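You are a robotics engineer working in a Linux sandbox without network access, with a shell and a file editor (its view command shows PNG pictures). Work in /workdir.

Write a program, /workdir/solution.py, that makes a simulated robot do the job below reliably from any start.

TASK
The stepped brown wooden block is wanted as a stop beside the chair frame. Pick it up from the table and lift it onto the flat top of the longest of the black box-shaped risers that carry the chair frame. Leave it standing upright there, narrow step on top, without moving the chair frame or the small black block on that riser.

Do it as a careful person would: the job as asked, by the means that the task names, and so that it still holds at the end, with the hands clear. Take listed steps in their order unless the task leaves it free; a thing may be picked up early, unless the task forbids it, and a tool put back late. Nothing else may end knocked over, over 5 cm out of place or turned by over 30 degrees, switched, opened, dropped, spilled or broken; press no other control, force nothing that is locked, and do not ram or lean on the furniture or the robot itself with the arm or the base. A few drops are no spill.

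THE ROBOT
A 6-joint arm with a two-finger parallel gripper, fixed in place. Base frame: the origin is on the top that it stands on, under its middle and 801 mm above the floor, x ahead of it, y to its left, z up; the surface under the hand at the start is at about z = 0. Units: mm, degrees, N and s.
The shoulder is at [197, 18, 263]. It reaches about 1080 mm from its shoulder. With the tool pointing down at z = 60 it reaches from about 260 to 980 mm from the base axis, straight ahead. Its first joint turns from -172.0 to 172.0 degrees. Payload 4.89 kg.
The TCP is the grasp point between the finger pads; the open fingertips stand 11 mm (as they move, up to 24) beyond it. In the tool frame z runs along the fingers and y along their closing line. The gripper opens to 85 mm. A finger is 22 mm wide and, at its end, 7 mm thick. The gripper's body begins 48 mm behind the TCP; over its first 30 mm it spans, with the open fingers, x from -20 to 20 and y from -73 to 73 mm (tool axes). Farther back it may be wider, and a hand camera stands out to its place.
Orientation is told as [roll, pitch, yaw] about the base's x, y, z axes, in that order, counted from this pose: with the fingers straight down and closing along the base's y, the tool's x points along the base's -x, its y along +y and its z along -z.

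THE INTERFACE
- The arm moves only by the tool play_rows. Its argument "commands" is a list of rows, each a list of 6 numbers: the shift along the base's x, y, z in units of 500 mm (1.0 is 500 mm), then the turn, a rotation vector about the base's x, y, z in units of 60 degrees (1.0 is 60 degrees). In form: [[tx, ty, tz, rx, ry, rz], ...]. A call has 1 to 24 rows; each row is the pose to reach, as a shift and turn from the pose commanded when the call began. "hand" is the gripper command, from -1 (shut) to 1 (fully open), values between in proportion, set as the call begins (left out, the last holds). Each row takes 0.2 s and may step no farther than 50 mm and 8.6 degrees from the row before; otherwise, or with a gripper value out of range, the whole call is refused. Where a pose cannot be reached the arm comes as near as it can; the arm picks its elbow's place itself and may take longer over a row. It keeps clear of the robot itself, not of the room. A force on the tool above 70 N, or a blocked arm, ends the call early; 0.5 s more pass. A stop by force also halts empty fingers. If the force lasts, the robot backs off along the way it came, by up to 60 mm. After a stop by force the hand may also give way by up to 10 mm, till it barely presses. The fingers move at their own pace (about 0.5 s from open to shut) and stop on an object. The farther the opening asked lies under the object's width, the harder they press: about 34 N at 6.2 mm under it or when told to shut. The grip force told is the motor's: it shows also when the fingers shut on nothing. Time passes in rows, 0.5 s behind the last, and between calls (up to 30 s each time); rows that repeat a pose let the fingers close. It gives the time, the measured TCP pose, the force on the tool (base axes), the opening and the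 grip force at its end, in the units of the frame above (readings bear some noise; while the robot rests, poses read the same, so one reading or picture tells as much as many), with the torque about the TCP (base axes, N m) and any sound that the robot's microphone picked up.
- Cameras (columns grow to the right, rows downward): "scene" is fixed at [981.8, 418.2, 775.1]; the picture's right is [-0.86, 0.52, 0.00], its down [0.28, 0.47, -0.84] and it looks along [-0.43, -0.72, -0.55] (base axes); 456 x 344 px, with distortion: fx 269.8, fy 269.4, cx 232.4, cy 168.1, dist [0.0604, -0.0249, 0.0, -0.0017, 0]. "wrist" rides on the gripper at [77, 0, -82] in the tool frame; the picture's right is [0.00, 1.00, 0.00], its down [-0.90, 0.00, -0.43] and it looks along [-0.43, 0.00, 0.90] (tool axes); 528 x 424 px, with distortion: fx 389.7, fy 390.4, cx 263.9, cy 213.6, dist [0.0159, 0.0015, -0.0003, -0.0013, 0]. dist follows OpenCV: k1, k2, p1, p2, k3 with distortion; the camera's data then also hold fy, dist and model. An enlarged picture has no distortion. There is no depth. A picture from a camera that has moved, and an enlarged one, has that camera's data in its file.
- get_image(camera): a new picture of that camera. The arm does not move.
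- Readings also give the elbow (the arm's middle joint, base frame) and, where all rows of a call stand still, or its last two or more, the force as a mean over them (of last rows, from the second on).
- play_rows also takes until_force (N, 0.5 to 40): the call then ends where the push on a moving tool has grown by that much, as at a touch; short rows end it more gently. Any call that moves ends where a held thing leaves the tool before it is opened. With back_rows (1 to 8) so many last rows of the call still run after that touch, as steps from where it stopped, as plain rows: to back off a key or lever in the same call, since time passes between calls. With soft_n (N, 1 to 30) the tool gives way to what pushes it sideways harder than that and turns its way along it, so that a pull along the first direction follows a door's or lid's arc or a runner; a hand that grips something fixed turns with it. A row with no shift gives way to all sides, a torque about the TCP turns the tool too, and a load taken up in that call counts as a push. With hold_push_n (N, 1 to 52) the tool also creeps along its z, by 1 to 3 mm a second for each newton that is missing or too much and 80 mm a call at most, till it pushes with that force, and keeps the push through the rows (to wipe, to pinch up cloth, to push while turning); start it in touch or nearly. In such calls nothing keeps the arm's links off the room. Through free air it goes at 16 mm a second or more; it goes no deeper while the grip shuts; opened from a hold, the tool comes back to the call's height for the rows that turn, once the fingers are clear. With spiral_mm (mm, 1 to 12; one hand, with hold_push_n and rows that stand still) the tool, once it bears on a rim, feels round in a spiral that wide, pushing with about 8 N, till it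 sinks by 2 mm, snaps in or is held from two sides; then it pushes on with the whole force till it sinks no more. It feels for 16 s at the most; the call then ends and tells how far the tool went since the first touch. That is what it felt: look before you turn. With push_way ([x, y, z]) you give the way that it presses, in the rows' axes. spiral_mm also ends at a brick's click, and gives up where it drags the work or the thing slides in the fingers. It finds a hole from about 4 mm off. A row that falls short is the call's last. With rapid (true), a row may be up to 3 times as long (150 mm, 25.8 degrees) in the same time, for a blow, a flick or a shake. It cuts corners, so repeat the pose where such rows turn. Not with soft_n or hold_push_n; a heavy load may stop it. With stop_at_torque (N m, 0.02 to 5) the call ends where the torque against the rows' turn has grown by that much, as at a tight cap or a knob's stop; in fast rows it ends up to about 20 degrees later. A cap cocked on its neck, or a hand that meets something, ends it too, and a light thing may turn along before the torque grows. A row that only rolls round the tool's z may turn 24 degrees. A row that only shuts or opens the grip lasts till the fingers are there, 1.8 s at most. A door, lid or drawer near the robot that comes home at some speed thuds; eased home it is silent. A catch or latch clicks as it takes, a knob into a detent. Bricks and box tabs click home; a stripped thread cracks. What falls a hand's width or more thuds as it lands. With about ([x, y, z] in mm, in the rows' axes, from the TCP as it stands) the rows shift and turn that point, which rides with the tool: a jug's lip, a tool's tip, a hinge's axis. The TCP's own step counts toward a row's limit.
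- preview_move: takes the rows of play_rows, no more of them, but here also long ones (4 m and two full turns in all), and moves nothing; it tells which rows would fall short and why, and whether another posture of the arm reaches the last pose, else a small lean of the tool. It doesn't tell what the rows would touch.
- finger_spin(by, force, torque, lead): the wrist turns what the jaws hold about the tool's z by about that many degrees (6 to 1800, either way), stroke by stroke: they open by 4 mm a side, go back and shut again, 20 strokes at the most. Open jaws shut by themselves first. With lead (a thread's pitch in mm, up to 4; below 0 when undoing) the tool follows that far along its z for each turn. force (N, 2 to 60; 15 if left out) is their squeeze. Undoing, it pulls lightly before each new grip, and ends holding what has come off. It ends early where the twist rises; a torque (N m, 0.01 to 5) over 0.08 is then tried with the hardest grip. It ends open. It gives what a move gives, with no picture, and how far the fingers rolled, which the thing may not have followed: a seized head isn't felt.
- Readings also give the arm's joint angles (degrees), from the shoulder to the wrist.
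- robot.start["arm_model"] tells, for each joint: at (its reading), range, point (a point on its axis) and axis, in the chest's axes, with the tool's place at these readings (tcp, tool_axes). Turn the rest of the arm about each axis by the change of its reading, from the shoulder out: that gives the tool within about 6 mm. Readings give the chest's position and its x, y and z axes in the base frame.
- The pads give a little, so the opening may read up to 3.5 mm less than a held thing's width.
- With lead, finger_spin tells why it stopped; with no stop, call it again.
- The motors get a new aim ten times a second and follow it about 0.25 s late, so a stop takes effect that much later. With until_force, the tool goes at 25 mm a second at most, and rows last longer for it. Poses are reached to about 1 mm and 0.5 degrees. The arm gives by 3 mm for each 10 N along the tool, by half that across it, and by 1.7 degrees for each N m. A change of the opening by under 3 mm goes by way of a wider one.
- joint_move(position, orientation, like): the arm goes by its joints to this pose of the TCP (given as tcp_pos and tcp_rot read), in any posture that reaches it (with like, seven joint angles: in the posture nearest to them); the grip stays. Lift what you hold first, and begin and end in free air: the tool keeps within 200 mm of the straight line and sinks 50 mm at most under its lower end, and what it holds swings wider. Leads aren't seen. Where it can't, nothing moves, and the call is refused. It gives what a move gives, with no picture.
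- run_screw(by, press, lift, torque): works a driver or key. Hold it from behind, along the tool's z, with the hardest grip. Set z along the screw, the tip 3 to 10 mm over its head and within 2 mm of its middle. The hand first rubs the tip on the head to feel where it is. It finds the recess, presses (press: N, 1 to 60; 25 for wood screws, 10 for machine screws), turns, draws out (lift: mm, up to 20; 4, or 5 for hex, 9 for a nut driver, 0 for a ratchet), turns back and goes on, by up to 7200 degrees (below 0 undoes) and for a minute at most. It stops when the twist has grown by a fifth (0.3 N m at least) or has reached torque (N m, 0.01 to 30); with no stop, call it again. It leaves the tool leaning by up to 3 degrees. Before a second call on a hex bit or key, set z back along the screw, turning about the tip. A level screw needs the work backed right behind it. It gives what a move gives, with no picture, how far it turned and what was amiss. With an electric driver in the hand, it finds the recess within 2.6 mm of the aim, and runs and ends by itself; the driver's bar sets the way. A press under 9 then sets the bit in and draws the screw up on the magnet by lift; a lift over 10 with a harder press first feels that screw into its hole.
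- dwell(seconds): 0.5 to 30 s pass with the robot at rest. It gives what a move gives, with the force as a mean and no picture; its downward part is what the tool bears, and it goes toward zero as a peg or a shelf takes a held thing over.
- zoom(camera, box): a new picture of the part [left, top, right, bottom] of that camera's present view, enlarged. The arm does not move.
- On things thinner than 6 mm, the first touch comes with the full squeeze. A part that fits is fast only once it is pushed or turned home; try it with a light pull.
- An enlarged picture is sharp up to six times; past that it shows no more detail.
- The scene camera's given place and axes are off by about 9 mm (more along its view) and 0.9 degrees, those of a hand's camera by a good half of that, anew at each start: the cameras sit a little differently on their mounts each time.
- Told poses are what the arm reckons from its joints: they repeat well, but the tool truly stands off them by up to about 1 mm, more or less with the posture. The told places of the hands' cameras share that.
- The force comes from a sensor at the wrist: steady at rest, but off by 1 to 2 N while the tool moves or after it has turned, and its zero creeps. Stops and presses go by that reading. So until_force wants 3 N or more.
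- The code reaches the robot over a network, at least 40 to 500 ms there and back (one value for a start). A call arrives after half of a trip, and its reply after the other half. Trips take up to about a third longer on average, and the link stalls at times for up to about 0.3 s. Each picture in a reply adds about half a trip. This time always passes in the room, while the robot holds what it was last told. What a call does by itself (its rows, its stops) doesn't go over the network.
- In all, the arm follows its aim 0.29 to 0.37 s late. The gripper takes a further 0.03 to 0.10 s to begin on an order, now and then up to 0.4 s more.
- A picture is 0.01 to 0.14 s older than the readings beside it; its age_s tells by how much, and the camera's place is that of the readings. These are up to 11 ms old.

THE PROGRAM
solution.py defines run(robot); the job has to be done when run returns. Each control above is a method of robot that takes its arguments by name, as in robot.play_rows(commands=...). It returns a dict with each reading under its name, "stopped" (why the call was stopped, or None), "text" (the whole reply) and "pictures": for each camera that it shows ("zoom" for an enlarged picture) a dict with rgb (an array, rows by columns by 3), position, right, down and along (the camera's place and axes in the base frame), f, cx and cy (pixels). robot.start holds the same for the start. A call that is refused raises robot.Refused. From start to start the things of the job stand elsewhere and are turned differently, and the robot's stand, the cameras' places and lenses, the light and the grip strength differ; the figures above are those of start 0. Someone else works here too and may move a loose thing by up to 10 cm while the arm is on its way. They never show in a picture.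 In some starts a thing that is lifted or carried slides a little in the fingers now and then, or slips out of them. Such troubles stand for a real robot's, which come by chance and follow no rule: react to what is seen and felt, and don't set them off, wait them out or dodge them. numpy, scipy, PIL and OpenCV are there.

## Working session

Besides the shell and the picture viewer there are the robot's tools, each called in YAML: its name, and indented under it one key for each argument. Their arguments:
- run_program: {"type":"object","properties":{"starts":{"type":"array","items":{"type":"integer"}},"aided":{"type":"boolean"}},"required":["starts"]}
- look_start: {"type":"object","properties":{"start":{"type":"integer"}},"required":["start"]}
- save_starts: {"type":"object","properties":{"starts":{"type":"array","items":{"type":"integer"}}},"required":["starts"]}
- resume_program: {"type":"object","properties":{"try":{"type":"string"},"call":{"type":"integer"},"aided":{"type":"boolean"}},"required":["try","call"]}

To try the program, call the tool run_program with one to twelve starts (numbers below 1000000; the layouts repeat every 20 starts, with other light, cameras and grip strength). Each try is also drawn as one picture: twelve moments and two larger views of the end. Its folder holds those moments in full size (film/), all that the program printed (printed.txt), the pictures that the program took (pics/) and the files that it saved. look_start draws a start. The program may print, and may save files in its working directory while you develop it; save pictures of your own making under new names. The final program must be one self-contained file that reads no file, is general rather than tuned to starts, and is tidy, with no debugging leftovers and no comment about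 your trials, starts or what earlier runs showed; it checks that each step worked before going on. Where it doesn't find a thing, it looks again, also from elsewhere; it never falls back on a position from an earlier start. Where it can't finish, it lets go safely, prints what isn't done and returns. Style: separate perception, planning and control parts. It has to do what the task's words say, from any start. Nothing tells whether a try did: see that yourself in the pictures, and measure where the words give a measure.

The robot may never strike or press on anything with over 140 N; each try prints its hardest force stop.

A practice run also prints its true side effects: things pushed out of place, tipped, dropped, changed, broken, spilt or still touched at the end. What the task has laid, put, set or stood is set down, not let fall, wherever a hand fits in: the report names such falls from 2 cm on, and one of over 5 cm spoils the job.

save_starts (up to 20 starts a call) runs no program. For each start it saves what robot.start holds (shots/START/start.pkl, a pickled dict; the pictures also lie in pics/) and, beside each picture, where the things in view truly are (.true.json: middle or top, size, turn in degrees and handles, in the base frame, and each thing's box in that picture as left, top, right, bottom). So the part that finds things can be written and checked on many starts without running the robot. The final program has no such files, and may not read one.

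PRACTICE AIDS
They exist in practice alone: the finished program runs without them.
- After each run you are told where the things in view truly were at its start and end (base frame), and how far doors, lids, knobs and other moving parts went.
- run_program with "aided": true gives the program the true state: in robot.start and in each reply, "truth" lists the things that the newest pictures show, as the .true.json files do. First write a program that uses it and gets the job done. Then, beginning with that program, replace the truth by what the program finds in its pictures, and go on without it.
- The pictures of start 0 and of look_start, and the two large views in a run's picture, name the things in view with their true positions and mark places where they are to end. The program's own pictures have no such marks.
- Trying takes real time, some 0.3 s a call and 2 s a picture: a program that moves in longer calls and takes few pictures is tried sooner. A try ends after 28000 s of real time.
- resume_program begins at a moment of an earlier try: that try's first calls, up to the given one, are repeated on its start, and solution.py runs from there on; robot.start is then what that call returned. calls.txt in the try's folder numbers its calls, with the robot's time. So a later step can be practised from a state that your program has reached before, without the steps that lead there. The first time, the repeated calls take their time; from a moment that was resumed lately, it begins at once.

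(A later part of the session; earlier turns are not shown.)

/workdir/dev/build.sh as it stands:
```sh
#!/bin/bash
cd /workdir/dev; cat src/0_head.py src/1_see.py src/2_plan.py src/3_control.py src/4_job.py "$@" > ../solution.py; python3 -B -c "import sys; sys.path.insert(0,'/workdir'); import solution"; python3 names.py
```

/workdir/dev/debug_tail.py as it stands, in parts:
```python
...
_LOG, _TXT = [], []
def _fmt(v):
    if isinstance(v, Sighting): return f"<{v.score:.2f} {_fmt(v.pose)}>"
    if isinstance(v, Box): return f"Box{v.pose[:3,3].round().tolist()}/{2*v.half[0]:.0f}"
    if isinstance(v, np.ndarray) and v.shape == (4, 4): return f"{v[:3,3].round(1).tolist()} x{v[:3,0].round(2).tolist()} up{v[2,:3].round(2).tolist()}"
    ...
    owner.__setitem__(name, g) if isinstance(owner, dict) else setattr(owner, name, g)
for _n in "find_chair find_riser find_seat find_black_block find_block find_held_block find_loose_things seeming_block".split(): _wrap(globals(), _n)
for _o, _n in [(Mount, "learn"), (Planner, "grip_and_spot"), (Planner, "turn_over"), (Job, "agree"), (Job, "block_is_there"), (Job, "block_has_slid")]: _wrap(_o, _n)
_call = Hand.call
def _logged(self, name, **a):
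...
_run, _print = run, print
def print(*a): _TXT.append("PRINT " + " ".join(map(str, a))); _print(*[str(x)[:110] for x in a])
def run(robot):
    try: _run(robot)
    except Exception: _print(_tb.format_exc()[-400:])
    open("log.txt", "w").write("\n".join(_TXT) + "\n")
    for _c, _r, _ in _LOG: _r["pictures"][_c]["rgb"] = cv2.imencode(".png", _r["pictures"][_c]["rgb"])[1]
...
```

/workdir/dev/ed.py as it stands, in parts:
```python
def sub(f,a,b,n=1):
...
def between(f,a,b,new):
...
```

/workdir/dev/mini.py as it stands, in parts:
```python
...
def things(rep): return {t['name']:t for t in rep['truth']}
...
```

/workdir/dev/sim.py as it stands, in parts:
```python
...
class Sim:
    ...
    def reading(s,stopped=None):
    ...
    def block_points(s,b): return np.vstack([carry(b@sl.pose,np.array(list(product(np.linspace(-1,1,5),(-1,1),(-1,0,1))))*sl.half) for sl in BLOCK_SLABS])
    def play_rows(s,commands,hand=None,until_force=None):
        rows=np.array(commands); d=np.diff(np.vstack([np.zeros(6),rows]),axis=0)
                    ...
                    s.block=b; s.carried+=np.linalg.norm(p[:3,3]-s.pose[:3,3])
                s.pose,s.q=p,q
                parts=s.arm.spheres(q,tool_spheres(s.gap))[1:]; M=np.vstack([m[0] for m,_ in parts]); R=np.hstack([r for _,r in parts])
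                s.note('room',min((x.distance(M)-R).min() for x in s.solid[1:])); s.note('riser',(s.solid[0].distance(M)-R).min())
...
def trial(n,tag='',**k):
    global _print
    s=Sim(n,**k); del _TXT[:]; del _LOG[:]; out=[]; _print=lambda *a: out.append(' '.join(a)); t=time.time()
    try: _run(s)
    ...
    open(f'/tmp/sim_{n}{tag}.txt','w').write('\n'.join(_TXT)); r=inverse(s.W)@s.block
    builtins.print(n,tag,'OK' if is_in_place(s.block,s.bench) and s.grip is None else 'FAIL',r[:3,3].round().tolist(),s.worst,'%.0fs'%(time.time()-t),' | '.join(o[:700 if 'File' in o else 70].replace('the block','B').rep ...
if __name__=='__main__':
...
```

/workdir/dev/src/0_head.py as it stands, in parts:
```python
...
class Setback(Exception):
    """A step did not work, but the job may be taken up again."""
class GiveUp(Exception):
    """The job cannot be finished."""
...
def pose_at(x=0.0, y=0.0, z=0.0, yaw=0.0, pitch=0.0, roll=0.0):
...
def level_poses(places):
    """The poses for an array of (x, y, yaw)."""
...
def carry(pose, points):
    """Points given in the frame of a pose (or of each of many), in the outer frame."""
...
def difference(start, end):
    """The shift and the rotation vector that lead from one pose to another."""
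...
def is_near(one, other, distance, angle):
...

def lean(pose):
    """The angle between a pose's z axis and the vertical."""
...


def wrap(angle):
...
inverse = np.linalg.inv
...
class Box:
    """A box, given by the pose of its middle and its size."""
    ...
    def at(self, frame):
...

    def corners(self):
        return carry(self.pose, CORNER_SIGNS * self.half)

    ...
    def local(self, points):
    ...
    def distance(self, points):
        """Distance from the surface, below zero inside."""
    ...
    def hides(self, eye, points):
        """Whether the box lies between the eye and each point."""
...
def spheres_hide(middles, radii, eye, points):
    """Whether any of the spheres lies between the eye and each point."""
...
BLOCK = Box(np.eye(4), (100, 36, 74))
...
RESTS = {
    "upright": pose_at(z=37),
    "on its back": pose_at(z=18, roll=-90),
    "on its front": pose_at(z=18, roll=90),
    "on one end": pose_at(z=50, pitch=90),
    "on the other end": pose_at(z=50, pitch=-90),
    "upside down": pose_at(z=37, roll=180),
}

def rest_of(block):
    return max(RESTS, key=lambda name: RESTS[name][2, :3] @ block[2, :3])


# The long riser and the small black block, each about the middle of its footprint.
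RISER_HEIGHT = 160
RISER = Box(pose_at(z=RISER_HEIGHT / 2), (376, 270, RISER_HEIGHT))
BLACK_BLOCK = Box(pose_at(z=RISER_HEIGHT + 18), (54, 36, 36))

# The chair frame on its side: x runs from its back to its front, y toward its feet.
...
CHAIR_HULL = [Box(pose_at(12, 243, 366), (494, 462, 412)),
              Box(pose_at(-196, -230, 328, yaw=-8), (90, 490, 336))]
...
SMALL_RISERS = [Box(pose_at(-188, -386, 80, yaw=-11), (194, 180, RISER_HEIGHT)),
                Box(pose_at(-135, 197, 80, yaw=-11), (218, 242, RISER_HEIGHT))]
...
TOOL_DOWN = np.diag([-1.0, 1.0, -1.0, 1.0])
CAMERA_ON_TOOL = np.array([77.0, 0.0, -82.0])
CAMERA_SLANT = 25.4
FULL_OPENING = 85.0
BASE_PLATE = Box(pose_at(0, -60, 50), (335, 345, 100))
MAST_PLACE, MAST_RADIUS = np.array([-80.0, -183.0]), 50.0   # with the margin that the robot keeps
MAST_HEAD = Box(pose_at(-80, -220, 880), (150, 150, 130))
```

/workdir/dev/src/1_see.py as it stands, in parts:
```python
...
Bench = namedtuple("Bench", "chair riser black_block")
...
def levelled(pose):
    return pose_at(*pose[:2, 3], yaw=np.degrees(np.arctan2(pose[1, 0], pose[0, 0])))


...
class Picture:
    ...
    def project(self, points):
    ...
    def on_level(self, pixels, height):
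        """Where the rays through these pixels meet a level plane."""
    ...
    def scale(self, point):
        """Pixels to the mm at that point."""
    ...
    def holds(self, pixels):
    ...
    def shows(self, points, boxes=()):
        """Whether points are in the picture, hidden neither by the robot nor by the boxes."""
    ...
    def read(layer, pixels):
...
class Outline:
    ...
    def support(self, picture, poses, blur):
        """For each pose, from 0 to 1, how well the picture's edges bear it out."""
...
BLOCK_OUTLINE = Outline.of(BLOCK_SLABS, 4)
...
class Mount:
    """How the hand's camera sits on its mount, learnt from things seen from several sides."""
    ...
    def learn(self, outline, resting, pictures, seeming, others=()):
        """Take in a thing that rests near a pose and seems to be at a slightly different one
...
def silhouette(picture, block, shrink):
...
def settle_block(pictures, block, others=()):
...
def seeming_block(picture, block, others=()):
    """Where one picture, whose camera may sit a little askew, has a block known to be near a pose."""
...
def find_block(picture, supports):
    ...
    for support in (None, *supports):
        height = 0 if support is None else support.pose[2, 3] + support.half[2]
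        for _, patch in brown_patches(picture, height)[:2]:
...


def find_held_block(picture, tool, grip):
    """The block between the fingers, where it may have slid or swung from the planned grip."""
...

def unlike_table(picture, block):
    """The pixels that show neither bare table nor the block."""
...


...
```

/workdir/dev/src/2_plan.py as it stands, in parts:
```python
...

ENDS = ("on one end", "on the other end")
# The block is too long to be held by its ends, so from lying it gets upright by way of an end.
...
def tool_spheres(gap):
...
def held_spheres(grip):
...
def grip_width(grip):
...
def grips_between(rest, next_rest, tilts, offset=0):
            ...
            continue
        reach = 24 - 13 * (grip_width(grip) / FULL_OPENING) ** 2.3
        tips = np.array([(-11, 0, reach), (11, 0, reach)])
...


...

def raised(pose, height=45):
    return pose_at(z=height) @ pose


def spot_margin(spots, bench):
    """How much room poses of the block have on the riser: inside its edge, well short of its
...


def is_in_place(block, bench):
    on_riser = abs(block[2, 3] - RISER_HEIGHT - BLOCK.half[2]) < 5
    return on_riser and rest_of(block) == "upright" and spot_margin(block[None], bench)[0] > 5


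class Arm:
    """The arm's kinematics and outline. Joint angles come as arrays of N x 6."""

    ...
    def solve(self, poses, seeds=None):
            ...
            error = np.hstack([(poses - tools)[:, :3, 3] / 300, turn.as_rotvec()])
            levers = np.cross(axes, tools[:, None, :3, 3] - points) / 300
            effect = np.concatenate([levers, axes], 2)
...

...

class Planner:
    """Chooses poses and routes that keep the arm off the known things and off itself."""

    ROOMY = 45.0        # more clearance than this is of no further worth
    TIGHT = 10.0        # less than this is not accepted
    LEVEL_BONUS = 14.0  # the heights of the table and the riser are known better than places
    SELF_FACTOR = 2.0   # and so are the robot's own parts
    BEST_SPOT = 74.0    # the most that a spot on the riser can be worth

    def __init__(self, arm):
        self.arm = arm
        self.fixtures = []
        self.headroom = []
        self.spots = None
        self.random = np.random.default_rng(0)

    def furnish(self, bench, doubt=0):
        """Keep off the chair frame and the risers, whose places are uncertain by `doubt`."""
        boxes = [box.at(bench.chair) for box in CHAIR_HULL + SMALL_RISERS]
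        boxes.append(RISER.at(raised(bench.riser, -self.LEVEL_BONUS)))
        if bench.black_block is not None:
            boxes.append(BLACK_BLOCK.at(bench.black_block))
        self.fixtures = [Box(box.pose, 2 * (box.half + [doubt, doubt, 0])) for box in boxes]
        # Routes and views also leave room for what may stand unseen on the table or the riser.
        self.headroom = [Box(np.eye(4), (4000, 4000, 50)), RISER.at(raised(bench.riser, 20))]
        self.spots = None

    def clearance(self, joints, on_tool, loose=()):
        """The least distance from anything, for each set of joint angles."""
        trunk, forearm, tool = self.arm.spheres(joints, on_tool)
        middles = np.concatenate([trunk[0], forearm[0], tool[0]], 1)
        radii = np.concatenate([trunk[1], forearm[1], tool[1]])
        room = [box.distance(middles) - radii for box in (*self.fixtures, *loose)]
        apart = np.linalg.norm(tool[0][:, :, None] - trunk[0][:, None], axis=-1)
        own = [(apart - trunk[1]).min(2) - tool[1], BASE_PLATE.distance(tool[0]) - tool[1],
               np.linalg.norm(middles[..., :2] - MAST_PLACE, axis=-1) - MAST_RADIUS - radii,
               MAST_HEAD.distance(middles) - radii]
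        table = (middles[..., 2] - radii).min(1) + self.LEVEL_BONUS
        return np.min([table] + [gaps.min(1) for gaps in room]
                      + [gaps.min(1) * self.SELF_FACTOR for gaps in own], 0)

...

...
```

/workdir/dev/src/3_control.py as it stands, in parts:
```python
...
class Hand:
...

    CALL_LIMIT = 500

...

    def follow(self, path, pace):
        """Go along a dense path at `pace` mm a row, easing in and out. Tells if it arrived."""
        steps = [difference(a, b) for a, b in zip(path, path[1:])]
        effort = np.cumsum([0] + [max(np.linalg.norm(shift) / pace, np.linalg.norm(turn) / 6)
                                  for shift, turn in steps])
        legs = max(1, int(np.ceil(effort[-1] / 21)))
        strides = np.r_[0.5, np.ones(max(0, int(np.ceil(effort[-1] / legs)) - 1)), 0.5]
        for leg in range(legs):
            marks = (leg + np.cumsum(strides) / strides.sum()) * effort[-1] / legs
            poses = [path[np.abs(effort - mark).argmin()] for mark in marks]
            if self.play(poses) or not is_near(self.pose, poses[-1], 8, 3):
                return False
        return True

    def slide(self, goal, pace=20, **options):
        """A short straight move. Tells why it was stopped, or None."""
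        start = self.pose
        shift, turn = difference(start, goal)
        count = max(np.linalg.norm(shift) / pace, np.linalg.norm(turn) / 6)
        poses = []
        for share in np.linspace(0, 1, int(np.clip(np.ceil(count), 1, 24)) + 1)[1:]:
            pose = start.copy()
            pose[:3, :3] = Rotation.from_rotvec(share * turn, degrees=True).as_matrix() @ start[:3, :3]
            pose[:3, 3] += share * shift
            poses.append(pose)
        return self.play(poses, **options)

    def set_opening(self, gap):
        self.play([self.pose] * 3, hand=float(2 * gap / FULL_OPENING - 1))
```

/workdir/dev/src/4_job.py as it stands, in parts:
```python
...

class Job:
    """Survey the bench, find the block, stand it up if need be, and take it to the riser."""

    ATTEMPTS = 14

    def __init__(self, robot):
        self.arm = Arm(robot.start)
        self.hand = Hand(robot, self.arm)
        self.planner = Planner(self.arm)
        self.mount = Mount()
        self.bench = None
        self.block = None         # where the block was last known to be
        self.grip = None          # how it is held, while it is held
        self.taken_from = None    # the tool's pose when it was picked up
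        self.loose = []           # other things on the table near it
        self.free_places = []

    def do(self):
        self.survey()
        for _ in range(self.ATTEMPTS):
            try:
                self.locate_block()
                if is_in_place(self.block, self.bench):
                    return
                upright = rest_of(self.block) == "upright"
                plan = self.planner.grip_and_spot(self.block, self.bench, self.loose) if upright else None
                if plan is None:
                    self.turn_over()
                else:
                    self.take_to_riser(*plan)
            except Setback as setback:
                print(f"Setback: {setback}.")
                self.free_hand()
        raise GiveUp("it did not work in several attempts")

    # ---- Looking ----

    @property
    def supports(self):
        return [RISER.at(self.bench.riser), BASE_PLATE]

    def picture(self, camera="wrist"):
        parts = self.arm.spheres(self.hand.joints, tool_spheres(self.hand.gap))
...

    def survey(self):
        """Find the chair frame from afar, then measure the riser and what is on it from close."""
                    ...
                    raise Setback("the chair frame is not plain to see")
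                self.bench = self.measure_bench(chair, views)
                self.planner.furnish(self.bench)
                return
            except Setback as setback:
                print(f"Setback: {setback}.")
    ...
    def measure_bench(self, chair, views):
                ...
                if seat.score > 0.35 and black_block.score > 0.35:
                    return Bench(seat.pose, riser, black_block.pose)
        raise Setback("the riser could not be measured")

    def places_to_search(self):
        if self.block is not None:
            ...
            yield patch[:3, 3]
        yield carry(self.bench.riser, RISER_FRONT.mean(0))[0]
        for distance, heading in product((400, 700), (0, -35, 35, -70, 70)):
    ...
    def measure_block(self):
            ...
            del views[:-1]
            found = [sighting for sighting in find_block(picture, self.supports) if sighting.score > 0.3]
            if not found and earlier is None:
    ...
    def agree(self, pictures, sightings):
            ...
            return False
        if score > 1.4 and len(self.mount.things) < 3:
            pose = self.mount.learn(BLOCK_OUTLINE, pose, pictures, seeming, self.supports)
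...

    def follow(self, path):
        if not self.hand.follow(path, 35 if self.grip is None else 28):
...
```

View /workdir/pics/m.png

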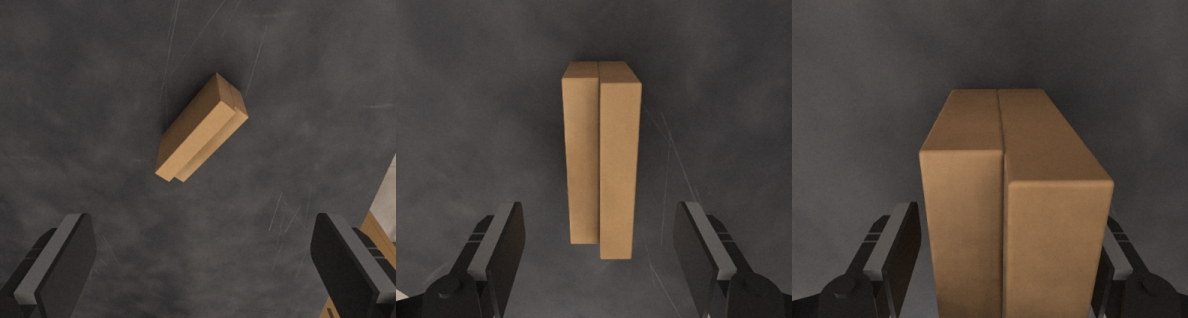

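```bash
cd /workdir/dev; cp -r src src_v1; python3 - <<'E'
from ed import *
# ---------- shapes
sub('0_head.py','''    "upside down": pose_at(z=37, roll=180),
''','')
sub('0_head.py','''def lean(pose):''','''def blend(start, end, share):
    """The pose that lies so far along the straight way from one pose to another."""
    shift, turn = difference(start, end)
    pose = pose_at(*start[:3, 3] + share * shift)
    pose[:3, :3] = Rotation.from_rotvec(share * turn, degrees=True).as_matrix() @ start[:3, :3]
    return pose


def raised(pose, height):
    return pose_at(z=height) @ pose


def yaw_of(pose):
    return np.degrees(np.arctan2(pose[1, 0], pose[0, 0]))


def lean(pose):''')
sub('0_head.py','''    def corners(self):''','''    @property
    def top(self):
        return self.corners()[:, 2].max()

    def corners(self):''')
sub('0_head.py','''@ block[2, :3])

''','''@ block[2, :3])


def underside(blocks):
    """The height of the block's lowest corner."""
    return blocks[..., 2, 3] - np.abs(blocks[..., 2, :3]) @ BLOCK.half

''')
# ---------- perception
sub('1_see.py','yaw=np.degrees(np.arctan2(pose[1, 0], pose[0, 0])))','yaw=yaw_of(pose))')
sub('1_see.py','0 if support is None else support.pose[2, 3] + support.half[2]','0 if support is None else support.top')
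between('1_see.py','def unlike_table(',None,'''class Table:
    """What the hand's camera has seen of the table: where it is bare, and the loose things."""

    STEP, REACH = 10, 1000
    THING_HEIGHT = 50

    def __init__(self):
        line = np.arange(-self.REACH, self.REACH + 1, self.STEP)
        self.points = np.stack(np.meshgrid(line, line, [0], indexing="ij"), -1)[:, :, 0]
        self.bare = np.zeros((len(line), len(line)), bool)
        self.space = np.zeros(self.bare.shape)
        self.things = []

    def space_at(self, points):
        """How far around each point the table is known to be bare."""
        cells = (np.moveaxis(points, -1, 0)[:2] + self.REACH) / self.STEP
        return ndimage.map_coordinates(self.space, cells, order=1)

    def add(self, picture, known, block=None):
        """Take in a picture, apart from the known boxes and the block in it."""
        odd = np.uint8((picture.light > 0.45) | (np.abs(picture.warmth) > 0.2))
        if block is not None and picture.holds(picture.project(BLOCK.at(block).corners())).any():
            odd[cv2.dilate(silhouette(picture, block, 1), np.ones((17, 17), np.uint8)) > 0] = 0
        odd = cv2.morphologyEx(odd, cv2.MORPH_OPEN, np.ones((5, 5), np.uint8))

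        near = np.linalg.norm(self.points - picture.eye, axis=-1) < 2.3 * picture.eye[2]
        near &= picture.holds(picture.project(self.points))
        points = self.points[near]
        covered = picture.read(np.float32(cv2.dilate(odd, np.ones((9, 9), np.uint8))), picture.project(points))
        self.bare[near] |= picture.shows(points, known) & (covered == 0)
        self.space = self.STEP * ndimage.distance_transform_edt(self.bare)

        screens = known if block is None else [*known, BLOCK.at(block)]
        self.things = [box for box in self.things if not picture.shows(box.corners(), screens).all()]
        _, _, stats, middles = cv2.connectedComponentsWithStats(odd)
        for count, middle in zip(stats[1:, cv2.CC_STAT_AREA], middles[1:]):
            place = picture.on_level(middle, self.THING_HEIGHT / 2)
            side = np.sqrt(count) / picture.scale(place)
            close = np.linalg.norm(place - picture.eye) < 2.3 * picture.eye[2]
            if close and 18 < side < 90 and picture.shows(place[None], known)[0]:
                self.things.append(Box(pose_at(*place), (0.75 * side, 0.75 * side, self.THING_HEIGHT)))


''')
# ---------- planning
between('2_plan.py','def raised(','def spot_margin','')
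sub('2_plan.py','''    on_riser = abs(block[2, 3] - RISER_HEIGHT - BLOCK.half[2]) < 5
''','''    on_riser = abs(underside(block) - RISER_HEIGHT) < 5
''')
sub('2_plan.py','''ENDS = ("on one end"''','''Move = namedtuple("Move", "grip legs target")

CARRY_HEIGHT = 25.0   # the block is carried this far over what is below, so it cannot fall far
ENDS = ("on one end"''')
between('2_plan.py','class Planner:',None,'''class Planner:
    """Chooses poses and routes that keep the arm off the known things and off itself."""

    ROOMY = 45.0        # more clearance than this is of no further worth
    TIGHT = 10.0        # less than this is not accepted
    LEVEL_BONUS = 14.0  # the heights of the table and the riser are known better than places
    SELF_FACTOR = 2.0   # and so are the robot's own parts

    def __init__(self, arm, table):
        self.arm = arm
        self.table = table
        self.bench = None
        self.fixtures = []
        self.supports = []
        self.headroom = []
        self._spots = {}
        self._random = np.random.default_rng(0)

    def furnish(self, bench, doubt=0):
        """Keep off the chair frame and the risers, whose places are uncertain by `doubt`."""
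        boxes = [box.at(bench.chair) for box in CHAIR_HULL + SMALL_RISERS]
        boxes.append(RISER.at(raised(bench.riser, -self.LEVEL_BONUS)))
        if bench.black_block is not None:
            boxes.append(BLACK_BLOCK.at(bench.black_block))
        self.bench = bench
        self.fixtures = [Box(box.pose, 2 * (box.half + [doubt, doubt, 0])) for box in boxes]
        self.supports = [RISER.at(bench.riser), BASE_PLATE]
        # The empty hand also leaves room for what may stand unseen on the table or the riser.
        self.headroom = [Box(np.eye(4), (4000, 4000, 60)), RISER.at(raised(bench.riser, 35))]
        self._spots = {}

    # ---- Room ----

    def clearance(self, joints, on_tool, others=()):
        """The least distance from anything, for each set of joint angles."""
        trunk, forearm, tool = self.arm.spheres(joints, on_tool)
        middles = np.concatenate([trunk[0], forearm[0], tool[0]], 1)
        radii = np.concatenate([trunk[1], forearm[1], tool[1]])
        room = [box.distance(middles) - radii for box in (*self.fixtures, *others)]
        room += [box.distance(tool[0]) - tool[1] for box in self.table.things]
        room.append(middles[..., 2] - radii + self.LEVEL_BONUS)
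        apart = np.linalg.norm(tool[0][:, :, None] - trunk[0][:, None], axis=-1)
        own = [(apart - trunk[1]).min(2) - tool[1], BASE_PLATE.distance(tool[0]) - tool[1],
               np.linalg.norm(middles[..., :2] - MAST_PLACE, axis=-1) - MAST_RADIUS - radii,
               MAST_HEAD.distance(middles) - radii]
        return np.hstack(room + [self.SELF_FACTOR * gaps for gaps in own]).min(1)

    def room_at(self, stages, on_tool, others=()):
        """For rival moves, each through one tool pose of every stage: their least clearance,
        which is -inf if it is too little or out of reach, and their first joint angles."""
        least, first, joints = np.inf, None, None
        for poses in stages:
            joints, reached = self.arm.solve(poses, joints)
            first = joints if first is None else first
            room = self.clearance(joints, on_tool, others)
            least = np.minimum(least, np.where(reached & (room >= self.TIGHT), room, -np.inf))
        return least, first

    @staticmethod
    def strain(joints):
        """The cost of an elbow that juts out behind the robot and of a wrist near its stop."""
        return np.maximum(-25 - joints[:, 1], 0) + 0.2 * np.maximum(np.abs(joints[:, 5]) - 130, 0)

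    def openness(self, places):
        """How far places on the table are from the things that stand on it."""
        points = places * [1, 1, 0] + [0, 0, 30]
        return np.min([box.distance(points) for box in (*self.fixtures, *self.table.things, BASE_PLATE)], 0)

    # ---- Routes ----

    def _bend(self, cost, spread):
        """The amplitudes of the waves that bend a route at the least cost."""
        best = np.zeros_like(spread)
        for _ in range(6):
            bends = best + spread * self._random.standard_normal((36, *spread.shape))
            bends[0] = best
            order = np.argsort(cost(bends))
            best, spread = bends[order[0]], 0.25 * spread + 0.6 * bends[order[:8]].std(0)
        return best

    def _effort(self, joints, places, room, roomy):
        """The cost of routes: their length, and where they have less room than their ends allow."""
        wanted = np.full(room.shape, roomy)
        for end in ([0], [-1]):
            away = np.linalg.norm(places - places[:, end], axis=-1)
            wanted = np.minimum(wanted, room[:, end] + 0.1 * away)
        lack = np.maximum(wanted - room, 0)
        length = np.linalg.norm(np.diff(places, axis=1), axis=-1).sum(1)
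        beyond = np.abs(joints - np.clip(joints, *self.arm.limits.T)).max((1, 2))
        return length + 15 * (lack.max(1) + lack.mean(1)) + 200 * beyond

    def _passable(self, room):
        return room.min() >= min(self.TIGHT, room[0] - 3, room[-1] - 3)

    def route(self, start, goal, on_tool, others):
        """Poses of the empty hand between two sets of joint angles, or None. The straight way
        in joint space is bent by a few waves that leave the tool's lean as it is."""
        def paths(bends, count):
            t = np.linspace(0, 1, count)
            mixes = np.array([[1, 0, 0, 0, 0, 0], [0, 1, 0, 1, 0, 0], [0, 0, 1, 1, 0, 0]])
            return start + np.outer(t, goal - start) + np.sin(np.pi * np.outer(t, [1, 2, 3])) @ bends @ mixes

        def cost(bends):
            joints = paths(bends, 26)
            flat, shape = joints.reshape(-1, 6), joints.shape[:2]
            room = self.clearance(flat, on_tool, others + self.headroom).reshape(shape)
            places = self.arm.forward(flat)[0][:, :3, 3].reshape(*shape, 3)
            return self._effort(joints, places, room, self.ROOMY)

        for _ in range(3):
            joints = paths(self._bend(cost, np.outer([12.0, 6, 3], [0.6, 1, 1])), 80)
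            if self._passable(self.clearance(joints, on_tool, others)):
                return self.arm.forward(joints)[0]
        return None

    def carry_route(self, block, target, grip):
        """Poses of the block from one rest to another, or None. They come in legs, each of
        which either keeps low over what is below or leads straight up or down."""
        held = held_spheres(grip)
        start, goal = self.arm.solve([block @ grip, target @ grip])[0]
        sweep = Sweep(block, target, (goal - start) @ [1, 0, 0, 0, 0, -1])
        steps = [box for box in self.supports
                 if any(abs(underside(end) - box.top) < 5 for end in (block, target))]

        def trace(bends, count):
            blocks = sweep.poses(bends, count)
            middles, radii = carry(blocks @ grip, held[:, :3]), held[:, 3]
            low = middles[..., 2] - radii < Table.THING_HEIGHT
            levels = Table.THING_HEIGHT * (low & (self.table.space_at(middles) < radii)).any(-1)
            for box in steps:
                levels = np.maximum(levels, box.top * ((box.distance(middles) - radii).min(-1) < 40))
            levels = np.minimum(np.maximum.accumulate(levels, 1),
                                np.maximum.accumulate(levels[:, ::-1], 1)[:, ::-1])
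            blocks[..., 2, 3] += levels
            seeds = np.tile(np.linspace(start, goal, count), (len(bends), 1))
            joints, reached = self.arm.solve(blocks @ grip, seeds)
            room = np.where(reached, self.clearance(joints, held), -20).reshape(levels.shape)
            return blocks, levels, joints.reshape(-1, count, 6), room

        def cost(bends):
            blocks, levels, joints, room = trace(bends, 22)
            places = blocks[..., :3, 3]
            high = np.linalg.norm(np.diff(places[..., :2], axis=1), axis=-1) * (levels[:, 1:] > 0)
            turning = np.abs(np.diff(joints, axis=1)).max(2).sum(1)
            return self._effort(joints, places, room, 32) + high.sum(1) + turning

        for _ in range(2):
            bends = self._bend(cost, np.outer([1, 0.5], [50, 50, 0.15, 0.15]))
            blocks, levels, joints, room = (part[0] for part in trace(bends[None], 150))
            if room.min() > 0 and self._passable(room) and np.abs(np.diff(joints, axis=0)).max() < 60:
                legs, here = [], block
                for leg in np.split(blocks, np.flatnonzero(np.diff(levels)) + 1):
                    legs += [np.array([here, leg[0]]), leg]
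                    here = leg[-1]
                legs.append(np.array([here, raised(target, CARRY_HEIGHT)]))
                return [leg for leg in legs if not is_near(leg[0], leg[-1], 3, 2)]
        return None

    def way_out(self, tool, gap):
        """Where the open hand draws back to: along its fingers if there is room, else upward."""
        room, _ = self.room_at([backed_off(tool)], tool_spheres(gap))
        return backed_off(tool) if np.isfinite(room[0]) else raised(tool, 70)

    # ---- Views ----

    def view(self, joints, points, distance, others, unlike):
        """A tool pose from which the hand's camera sees the points well, or None.
        It is turned away from the poses `unlike`, so that it shows something new."""
        target = np.mean(points, 0)
        choices = np.array(list(product(range(0, 360, 15), (20, 30, 40, 55), (1, 1.25))))
        poses = []
        for heading, slant, far in choices:
            eye = carry(pose_at(*target, yaw=heading, pitch=-slant), [0, 0, far * distance])[0]
            poses.append(pose_at(*eye, yaw=heading, pitch=CAMERA_SLANT - slant - 5) @ TOOL_DOWN
                         @ pose_at(*-CAMERA_ON_TOOL))
        poses, hand = np.array(poses), tool_spheres(FULL_OPENING)
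        room, goals = self.room_at([poses], hand, others + self.headroom)
        worth = (np.minimum(room, 70) - 0.06 * np.abs(goals - joints).max(1) - self.strain(goals)
                 - 0.7 * np.abs(choices[:, 1] - 30))
        middles, radii = self.arm.spheres(goals, hand)[0]
        for i in np.flatnonzero(np.isfinite(worth)):
            worth[i] += 120 * self._in_sight(poses[i], points, middles[i], radii).mean()
            for other in unlike:
                worth[i] -= 0.6 * max(0, 70 - np.linalg.norm(difference(other, poses[i])[1]))
        return poses[worth.argmax()] if np.isfinite(worth.max()) else None

    def _in_sight(self, tool, points, middles, radii):
        camera = tool @ pose_at(*CAMERA_ON_TOOL, pitch=-CAMERA_SLANT)
        up, right, depth = carry(inverse(camera), points).T
        seen = (np.abs(up) < 0.5 * depth) & (np.abs(right) < 0.63 * depth)
        seen &= (up > -0.12 * depth) | (np.abs(right) < 0.33 * depth)
        eye = camera[:3, 3]
        for box in self.fixtures:
            seen &= ~box.hides(eye, points)
        return seen & ~spheres_hide(middles, radii, eye, points)

    # ---- Moves of the block ----

    def handling(self, blocks, grip):
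        """How well the block can be taken or left with this grip at each of the poses (-inf
        where not at all), and the joint angles there."""
        tools = np.reshape(blocks, (-1, 4, 4)) @ grip
        room, joints = self.room_at([tools, raised(tools, 40), backed_off(tools)],
                                    tool_spheres(grip_opening(grip)))
        return np.minimum(room, 35) - self.strain(joints), joints

    def _first_move(self, block, options):
        """Of options (worth, grip, target), the best for which the block has a way, or None."""
        for worth, grip, target in sorted(options, key=lambda option: -option[0])[:5]:
            legs = self.carry_route(block, target, grip) if np.isfinite(worth) else None
            if legs:
                return Move(grip, legs, target)
        return None

    def spots(self, grip):
        """Poses for the block on the riser, with their worth and joint angles for this grip."""
        if not self._spots:
            places = list(product(range(-150, 151, 6), range(-102, 103, 6), range(0, 360, 10)))
            spots = self.bench.riser @ level_poses(places) @ raised(RESTS["upright"], RISER_HEIGHT)
            self._spots["all"] = spots[np.argsort(-spot_margin(spots, self.bench))[:900]]
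        spots, key = self._spots["all"], grip.tobytes()
        if key not in self._spots:
            margin = spot_margin(spots, self.bench)
            ease, joints = self.handling(spots, grip)
            self._spots[key] = np.where(margin > 10, ease + 1.5 * np.minimum(margin, 26), -np.inf), joints
        return spots, *self._spots[key]

    def onto_riser(self, block):
        """The move that takes the upright block to a good spot on the riser, or None."""
        for offset in (0, -24, 24):
            options = []
            for tilt in (0, 15, 25, 32, 40):
                for grip in grips_between("upright", "upright", [tilt], offset):
                    taking, start = self.handling(block, grip)
                    if np.isfinite(taking[0]):
                        spots, worth, goals = self.spots(grip)
                        camera_low = grip[2, 0] < -0.01
                        worth = (worth + 0.4 * taking - 0.25 * tilt - 6 * camera_low
                                 - 0.02 * np.abs(goals - start).max(1))
                        options.append((worth.max(), grip, spots[worth.argmax()]))
            move = self._first_move(block, options)
            if move:
                return move
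        return None

    def free_places(self, block):
        """A few places on the bare table that are roomy and yet near the block."""
        places = self.table.points[self.table.space > 80]
        openness = self.openness(places)
        appeal = 0.15 * np.minimum(openness, 180) - 0.06 * np.linalg.norm(places - block[:3, 3], axis=1)
        chosen, left = [], np.where(openness > 80, appeal, -np.inf)
        while len(chosen) < 6 and np.isfinite(left).any():
            chosen.append(left.argmax())
            left[np.linalg.norm(places - places[chosen[-1]], axis=1) < 70] = -np.inf
        return places[chosen], appeal[chosen]

    def turn_over(self, block):
        """A move to a free place on the table that brings the block a step nearer to upright,
        or else to where there is room for that. None if there is none."""
        rest = rest_of(block)
        places, appeal = self.free_places(block)
        if not len(places):
            return None
        which, yaws = np.array(list(product(range(len(places)), range(0, 360, 20)))).T
        frames = level_poses(np.column_stack([places[which, :2], yaws]))
        for next_rests, tilts in ((set(NEXT_RESTS[rest]) - {rest}, (37, 45, 53)), ({rest}, (0, 20, 40))):
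            options = []
            for next_rest in sorted(next_rests):
                targets = frames @ RESTS[next_rest]
                onward = self._onward(targets, next_rest)
                for grip in grips_between(rest, next_rest, tilts):
                    taking, start = self.handling(block, grip)
                    if np.isfinite(taking[0]):
                        leaving, goals = self.handling(targets, grip)
                        worth = (taking + leaving + onward + appeal[which]
                                 - 0.08 * np.abs(goals - start).max(1) - 0.5 * np.linalg.norm(grip[:3, 3]))
                        options.append((worth.max(), grip, targets[worth.argmax()]))
            move = self._first_move(block, options)
            if move:
                return move
        return None

    def _onward(self, blocks, rest):
        """How well the block can be taken for its next move from each of these poses."""
        tilts = [40 if rest == "upright" else 45]
        return np.max([self.handling(blocks, grip)[0] for next_rest in NEXT_RESTS[rest]
                       for grip in grips_between(rest, next_rest, tilts)], 0)

    def draw_out(self, block):
        """For a block that the fingers cannot get around: the tool's pose with its shut tips on
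        the block's top, and where to draw it to from there. None if there is no such way."""
        top = np.r_[block[:2, 3], BLOCK.at(block).top]
        ways = carry(level_poses([(0, 0, yaw) for yaw in range(0, 360, 15)]), [1, 0, 0])[:, 0]
        if underside(block) < 20:
            gain = sum(self.openness(top + far * ways) for far in (30, 80))
            shift = 80 * ways[np.argmax(gain + np.minimum(self.table.space_at(top + 80 * ways), 80))]
        else:
            outer = max(self.supports, key=lambda box: -box.distance(top))
            ends = (top + 45 * ways) * [1, 1, 0] + [0, 0, outer.top + 10]
            inside = (outer.half - np.abs(outer.local(ends)))[:, :2].min(1)
            gain = np.min([box.distance(ends) for box in self.fixtures if box.top > outer.top + 10]
                          + [np.linalg.norm(ends[:, :2], axis=1) - 64], 0)
            shift = 45 * ways[np.argmax(gain + 3 * np.minimum(inside, 35))]
        choices = np.array(list(product(range(0, 360, 30), (0, 15, 30), range(0, 360, 90))))
        tools = np.array([pose_at(*top, yaw=heading, pitch=tilt) @ pose_at(yaw=roll) @ TOOL_DOWN
                          @ pose_at(z=-SHUT_TIPS) for heading, tilt, roll in choices])
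        stages = [raised(tools, 50), tools, pose_at(*shift) @ tools, pose_at(*shift[:2], 50) @ tools]
        room, joints = self.room_at(stages, tool_spheres(0))
        worth = np.minimum(room, 30) - self.strain(joints) - 0.4 * choices[:, 1]
        if not np.isfinite(worth.max()):
            return None
        return stages[1][worth.argmax()], stages[2][worth.argmax()]


''')
sub('2_plan.py','''class Arm:''','''class Sweep:
    """Ways for the block between two rests: it shifts, tips about a level axis and spins
    about the vertical, the way round that comes nearest to `about` degrees."""

    def __init__(self, block, target, about):
        self.block, self.target = block, target
        new_up = block[:3, :3] @ target[2, :3]
        self.tip = 90 * np.cross(new_up, [0, 0, 1])
        tipped = Rotation.from_rotvec(self.tip, degrees=True).as_matrix() @ block[:3, :3]
        self.spin = about + wrap(yaw_of(target[:3, :3] @ tipped.T) - about)

    def poses(self, bends, count):
        """For each set of bends (waves by x, y, spin and tip), poses just above the table."""
        t = np.linspace(0, 1, count)
        waves = np.sin(np.pi * np.outer(t, [1, 2])) @ bends
        spun, tipped = np.clip(t[:, None] + waves[..., 2:], 0, 1).reshape(-1, 2).T
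        turns = (Rotation.from_rotvec(np.outer(spun, [0, 0, self.spin]), degrees=True)
                 * Rotation.from_rotvec(np.outer(tipped, self.tip), degrees=True))
        poses = np.tile(np.eye(4), (len(bends), count, 1, 1))
        poses[..., :3, :3] = turns.as_matrix().reshape(-1, count, 3, 3) @ self.block[:3, :3]
        poses[..., :2, 3] = np.linspace(self.block[:2, 3], self.target[:2, 3], count) + waves[..., :2]
        poses[..., 2, 3] = CARRY_HEIGHT - underside(poses)
        return poses


class Arm:''')
sub('2_plan.py','reach = 24 - 13 *','reach = SHUT_TIPS - 13 *')
sub('0_head.py','''FULL_OPENING = 85.0
''','''FULL_OPENING = 85.0
SHUT_TIPS = 24.0   # how far the shut fingertips stand beyond the tool's grasp point
''')
sub('2_plan.py','''            levers = np.cross(axes''','''            if np.abs(error).max() < 1e-4:
                break
            levers = np.cross(axes''')
# ---------- control
sub('3_control.py','CALL_LIMIT = 500','CALL_LIMIT = 1500')
between('3_control.py','    def follow(','    def set_opening','''    def follow(self, path, pace):
        """Go on through the poses at `pace` mm a row, easing in and out."""
        path = [self.pose, *path]
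        steps = [difference(a, b) for a, b in zip(path, path[1:])]
        rows = np.cumsum([0] + [max(np.linalg.norm(shift) / pace, np.linalg.norm(turn) / 6, 1e-6)
                                for shift, turn in steps])
        calls = int(np.ceil(rows[-1] / 21))
        strides = np.r_[0.5, np.ones(int(np.ceil(rows[-1] / calls)) - 1), 0.5]
        for call in range(calls):
            marks = (call + np.cumsum(strides) / strides.sum()) * rows[-1] / calls
            places = np.interp(marks, rows, np.arange(len(path))) - 1e-6
            poses = [blend(path[int(place)], path[int(place) + 1], place % 1) for place in places]
            stopped = self.play(poses)
            if stopped or not is_near(self.pose, poses[-1], 8, 3):
                raise Setback(stopped or "the arm fell short")

    def slide(self, goal, pace=20, **options):
        """A short straight move. Tells why it was stopped, or None."""
        shift, turn = difference(self.pose, goal)
        count = int(np.clip(np.ceil(max(np.linalg.norm(shift) / pace, np.linalg.norm(turn) / 6)), 1, 24))
        return self.play([blend(self.pose, goal, (row + 1) / count) for row in range(count)], **options)

    def touch_down(self, depth):
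        """Go down gently by so much at most. Tells if something stopped the hand."""
        for _ in range(int(np.ceil(depth / 90))):
            if self.slide(raised(self.pose, -min(depth, 90)), pace=4, until_force=4):
                return True
            depth -= 90
        return False

''')
# ---------- job
between('4_job.py','class Job:','    def picture(','''class Job:
    """Survey the bench, find the block, stand it up if need be, and take it to the riser."""

    ATTEMPTS = 60

    def __init__(self, robot):
        self.arm = Arm(robot.start)
        self.hand = Hand(robot, self.arm)
        self.table = Table()
        self.planner = Planner(self.arm, self.table)
        self.mount = Mount()
        self.block = None   # where the block was last known to be
        self.grip = None    # how it is held, while it is held

    def do(self):
        self.survey()
        set_down = False
        for _ in range(self.ATTEMPTS):
            try:
                self.locate_block()
                in_place = is_in_place(self.block, self.planner.bench)
                move = None if in_place and set_down else self.next_move(in_place)
                if move is None and in_place:
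                    return
                set_down = False
                if move is None:
                    self.draw_out()
                else:
                    self.move_block(move)
                    set_down = True
            except Setback as setback:
                print(f"Setback: {setback}.")
                self.free_hand()
        raise GiveUp("it did not work in many attempts")

    def next_move(self, in_place):
        """To the riser if the block is upright and can go there, else a step toward that."""
        if rest_of(self.block) == "upright":
            self.scout()
            move = self.planner.onto_riser(self.block)
            if move or in_place:
                return move
        return self.planner.turn_over(self.block)

    # ---- Looking ----

''')
sub('4_job.py','''                self.bench = self.measure_bench(chair, views)
                self.planner.furnish(self.bench)
                return
''','''                self.measure_bench(chair, views)
                return
''')
sub('4_job.py','''                    return Bench(seat.pose, riser, black_block.pose)
''','''                    self.planner.furnish(Bench(seat.pose, riser, black_block.pose))
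                    self.note_table(pictures)
                    return
''')
sub('4_job.py','''    def places_to_search(self):''','''    def note_table(self, pictures):
        for picture in pictures:
            self.table.add(picture, self.planner.fixtures + self.planner.supports, self.block)

    def scout(self):
        """Look at the table between the block and the riser where it has not been seen yet."""
        way = np.linspace(self.block[:3, 3], self.riser_front, 30) * [1, 1, 0]
        unseen = way[(self.table.space_at(way) < 40) & (self.planner.openness(way) > 70)]
        if len(unseen):
            self.note_table([self.look_at(unseen, 400, [])])

    @property
    def riser_front(self):
        return carry(self.planner.bench.riser, RISER_FRONT.mean(0))[0]

    def places_to_search(self):''')
sub('4_job.py','yield carry(self.bench.riser, RISER_FRONT.mean(0))[0]','yield self.riser_front')
between('4_job.py','''        if score > 1.4 and''','def run(robot)','''        if len(self.mount.things) < 3:
            pose = self.mount.learn(BLOCK_OUTLINE, pose, pictures, seeming, self.supports)
        self.block = settle_block(pictures, pose, self.supports).pose
        self.note_table(pictures)
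        return True

    def block_is_there(self):
        score, block = seeming_block(self.picture(), self.block, self.supports)
        shift, turn = difference(self.block, block)
        return score > 0.35 and np.linalg.norm(shift[:2]) < 8 and np.linalg.norm(turn) < 7

    def check_hold(self):
        """See that the block is still well held. If it has slid a little, note how."""
        if abs(self.hand.gap - grip_width(self.grip)) > 3:
            raise Setback("the block slipped from its grip")
        score, block = find_held_block(self.picture(), self.hand.pose, self.grip)
        if score < 0.45:
            raise Setback("the block is not seen in its grip")
        grip = in_plane(inverse(block) @ self.hand.pose, self.grip)
        if not is_near(grip, self.grip, 5, 4):
            self.grip = grip

    # ---- Moving ----

    def obstacles(self):
        return [] if self.block is None else [BLOCK.at(self.block)]

    def travel(self, goal):
        """Take the empty hand to a pose."""
        joints, reached = self.arm.solve(goal)
        hand = tool_spheres(self.hand.gap)
        path = self.planner.route(self.hand.joints, joints[0], hand, self.obstacles()) if reached[0] else None
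        if path is None:
            raise Setback("there is no free way for the arm")
        self.hand.follow([*path[1:-1], goal], pace=35)

    def move_block(self, move):
        """Pick the block up, carry it leg by leg with an eye on its hold, and set it down."""
        print(f"The block rests {rest_of(self.block)}; it is to go {rest_of(move.target)} "
              f"to {move.target[:3, 3].round().tolist()}.")
        self.grasp(move.grip)
        for leg in move.legs:
            if not is_near(self.grip, move.grip, 16, 12):
                raise Setback("the block has slid in the fingers and needs a new grip")
            self.hand.follow(leg[1:] @ self.grip, pace=32)
            self.check_hold()
        self.set_down(move.target)

    def grasp(self, grip):
        """Take hold of the block, having seen that it is still in its place."""
        tool = self.block @ grip
        self.travel(backed_off(tool))
        self.hand.set_opening(grip_opening(grip))
        if not self.block_is_there():
            raise Setback("the block is no longer where it was seen")
        if not self.hand.slide(tool, until_force=8) and self.block_is_there():
            self.hand.set_opening(0)
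            if abs(self.hand.gap - grip_width(grip)) < 3:
                self.grip = grip
                return
            self.hand.set_opening(grip_opening(grip))
        self.hand.slide(backed_off(tool))
        raise Setback("the block did not come between the fingers")

    def set_down(self, target):
        """Lower the block to a pose till the surface bears it, let go and draw back."""
        for _ in range(3):
            height = max(underside(self.hand.pose @ inverse(self.grip)) - underside(target), 8)
            self.hand.slide(raised(target @ self.grip, height))
            touched = self.hand.touch_down(height + 10)
            self.check_hold()
            if touched and is_near(self.hand.pose @ inverse(self.grip), target, 8, 7):
                self.let_go()
                return
        raise Setback("the block did not come to rest on the surface")

    def let_go(self):
        self.block = self.hand.pose @ inverse(self.grip)
        self.hand.set_opening(grip_opening(self.grip))
        self.grip = None
        self.hand.slide(self.planner.way_out(self.hand.pose, self.hand.gap))

    def draw_out(self):
        """Lay the fingertips on the block and draw it to where there is more room."""
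        plan = self.planner.draw_out(self.block)
        if plan is None:
            raise GiveUp(f"the block rests {rest_of(self.block)} where the hand cannot get at it")
        start, end = plan
        print("There is no room to grasp the block; drawing it out.")
        self.hand.set_opening(0)
        self.travel(raised(start, 50))
        if self.hand.touch_down(65):
            level = raised(end, self.hand.pose[2, 3] - end[2, 3])
            self.hand.play([self.hand.pose] * 4 + [blend(self.hand.pose, level, row / 12) for row in range(1, 13)],
                           hold_push_n=12, push_way=[0, 0, -1])
        self.hand.slide(raised(self.hand.pose, start[2, 3] + 50 - self.hand.pose[2, 3]))

    def free_hand(self):
        """After a setback, put down whatever is still held; else note where it may have fallen."""
        if self.grip is None:
            return
        self.hand.set_opening(0)
        place = self.hand.pose[:3, 3]
        floor = max([0] + [box.top for box in self.supports if box.distance(place * [1, 1, 0]) <= 0])
        if self.hand.gap > 8:
            self.hand.touch_down(place[2] - floor - 15)
        self.let_go()
        self.block = pose_at(*place[:2], floor + 30)


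''')
s=open('src/4_job.py').read().replace('self.supports','self.planner.supports'); open('src/4_job.py','w').write(s)
sub('4_job.py','''    def survey(self):''','''    def survey(self):''')
s=open('debug_tail.py').read()
s=s.replace(' find_loose_things','').replace('(Planner, "grip_and_spot")','(Planner, "onto_riser"), (Planner, "carry_route"), (Planner, "draw_out")').replace(', (Job, "block_has_slid")','')
s=s.replace('''    if isinstance(v, Box)''','''    if isinstance(v, Move): return f"Move(grip {_fmt(v.grip)} target {_fmt(v.target)})"
    if isinstance(v, list) and v and isinstance(v[0], np.ndarray) and v[0].ndim == 3: return " > ".join(str(l[-1][:3,3].round().astype(int).tolist()) for l in v)
    if isinstance(v, Box)''')
s=s.replace('_call = Hand.call','''_add = Table.add
def _added(self, *a): _add(self, *a); _TXT.append("things " + " ".join(map(_fmt, self.things)))
Table.add = _added
_call = Hand.call''')
s=s.replace('''_print(*[str(x)[:110] for x in a])''','''_say(" ".join(map(str, a)))
_SAID = []
def _say(t):
    for k, v in {"left the tool": "left", "slipped from": "slipped", "not seen in": "unseen", "needs a new grip": "regrip", "no longer where": "moved", "Done:": "DONE"}.items():
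        if k in t: t = v
    if "it is to go" in t: t = "[" + t.split("rests ")[1].split(";")[0].split()[-1] + ">" + ("riser" if "197" in t[-9:] else t.split("to go ")[1].split(" to ")[0].split()[-1]) + "]"
    _SAID.append(t[:110].replace("Setback: ", ""))''').replace('''    open("log.txt"''','''    _print(" ".join(_SAID))
    open("log.txt"''')
open('debug_tail.py','w').write(s)
s=open('sim.py').read()
s=s.replace("out=[]; _print=lambda *a: out.append(' '.join(a));","del _SAID[:]; out=_SAID;").replace("""' | '.join(o[:700 if 'File' in o else 70].replace('the block','B').replace('The block','B') for o in out if not o.startswith('Done'))""","' '.join(out)")
s=s.replace("hand=None,until_force=None):","hand=None,until_force=None,hold_push_n=None,push_way=None):")
s=s.replace("""                s.pose,s.q=p,q
""","""                if s.grip is None and s.gap<2 and BLOCK.at(s.block).distance(carry(p,[0,0,24]))[0]<(3 if hold_push_n else 0):
                    if until_force: return s.reading('force')
                    if hold_push_n: s.block=pose_at(*(p-s.pose)[:2,3])@s.block
                s.pose,s.q=p,q
""")
open('sim.py','w').write(s)
E
./build.sh debug_tail.py; (python3 sim.py 2 5 & python3 sim.py 3 9; wait); grep -h -E "carry_route|onto_riser|things" /tmp/sim_[2359].txt | cut -c1-200
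```

```text
UNDEFINED top self
3  OK [56.0, 301.0, 197.0] {'room': 40, 'riser': 18, 'block': 7, '-fall': 0, '-tip': 0} 33s [upright>riser] DONE
9  OK [57.0, 304.0, 197.0] {'room': 41, 'riser': 18, 'block': 7, '-fall': 0, '-tip': 0} 28s [upright>riser] DONE
2  OK [50.0, 315.0, 197.0] {'room': 25, 'riser': 35, 'block': 6, '-fall': 0, '-tip': 0} 64s [upright>riser] unseen [upright>riser] DONE
5  OK [50.0, 314.0, 197.0] {'room': 58, 'riser': 35, 'block': 7, '-fall': 0, '-tip': 0} 43s [upright>riser] there is no place to look from. there is no place to look from. DONE
things 
things 
things Box[505.0, -147.0, 25.0]/34
things Box[502.0, -147.0, 25.0]/34
things Box[502.0, -147.0, 25.0]/34
carry_route 0.6s [406, -177, 62] > [198, 166, 62] > [195, 168, 222] > [50, 315, 222]
onto_riser 3.8s Move(grip [-12.9, 0.0, 15.3] x[0.77, -0.0, 0.64] up[0.64, 0.0, -0.77] target [49.5, 314.7, 197.0] x[-1.0, 0.0, 0.0] up[0.0, 0.0, 1.0])
things Box[502.0, -147.0, 25.0]/34
things Box[502.0, -147.0, 25.0]/34 Box[120.0, 144.0, 25.0]/22
carry_route 0.6s [49, 314, 222]
onto_riser 1.2s Move(grip [-12.9, 0.0, 15.3] x[0.77, -0.0, 0.64] up[0.64, 0.0, -0.77] target [49.5, 314.7, 197.0] x[-1.0, 0.0, 0.0] up[0.0, 0.0, 1.0])
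things Box[502.0, -147.0, 25.0]/34 Box[120.0, 144.0, 25.0]/22
things Box[502.0, -147.0, 25.0]/34 Box[120.0, 144.0, 25.0]/22 Box[120.0, 145.0, 25.0]/23
things 
things 
things 
things 
things 
carry_route 0.6s [605, 109, 62] > [426, -287, 62] > [424, -291, 222] > [313, -456, 222]
onto_riser 5.9s Move(grip [0.0, 0.0, 0.0] x[1.0, -0.0, 0.0] up[0.0, 0.0, -1.0] target [312.5, -456.0, 197.0] x[0.96, 0.27, 0.0] up[0.0, 0.0, 1.0])
things 
things Box[114.0, -454.0, 25.0]/64 Box[57.0, -715.0, 25.0]/31
things 
things 
things Box[504.0, -149.0, 25.0]/37
things Box[504.0, -149.0, 25.0]/37 Box[502.0, -141.0, 25.0]/27
carry_route 0.7s [306, -228, 62] > [300, -33, 62] > [299, -29, 112] > [211, 166, 112] > [208, 170, 222] > [50, 314, 222]
onto_riser 7.3s Move(grip [12.9, 0.0, 15.3] x[-0.77, 0.0, 0.64] up[0.64, 0.0, -0.77] target [49.9, 314.3, 197.0] x[1.0, -0.0, 0.0] up[0.0, 0.0, 1.0])
things Box[504.0, -149.0, 25.0]/37 Box[502.0, -141.0, 25.0]/27
things Box[504.0, -149.0, 25.0]/37 Box[502.0, -141.0, 25.0]/27 Box[126.0, 147.0, 25.0]/26
things 
things Box[431.0, -701.0, 25.0]/18
things Box[431.0, -701.0, 25.0]/18 Box[291.0, 208.0, 25.0]/26
things Box[431.0, -701.0, 25.0]/18 Box[291.0, 208.0, 25.0]/26
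things Box[431.0, -701.0, 25.0]/18 Box[291.0, 208.0, 25.0]/26
carry_route 0.5s [403, 96, 62] > [368, -229, 62] > [366, -232, 222] > [276, -422, 222]
onto_riser 4.7s Move(grip [0.0, 0.0, 0.0] x[1.0, -0.0, 0.0] up[0.0, 0.0, -1.0] target [275.7, -422.1, 197.0] x[0.96, 0.26, 0.0] up[0.0, 0.0, 1.0])
things Box[431.0, -701.0, 25.0]/18 Box[291.0, 208.0, 25.0]/26
things Box[431.0, -701.0, 25.0]/18 Box[291.0, 208.0, 25.0]/26 Box[19.0, -675.0, 25.0]/41
```

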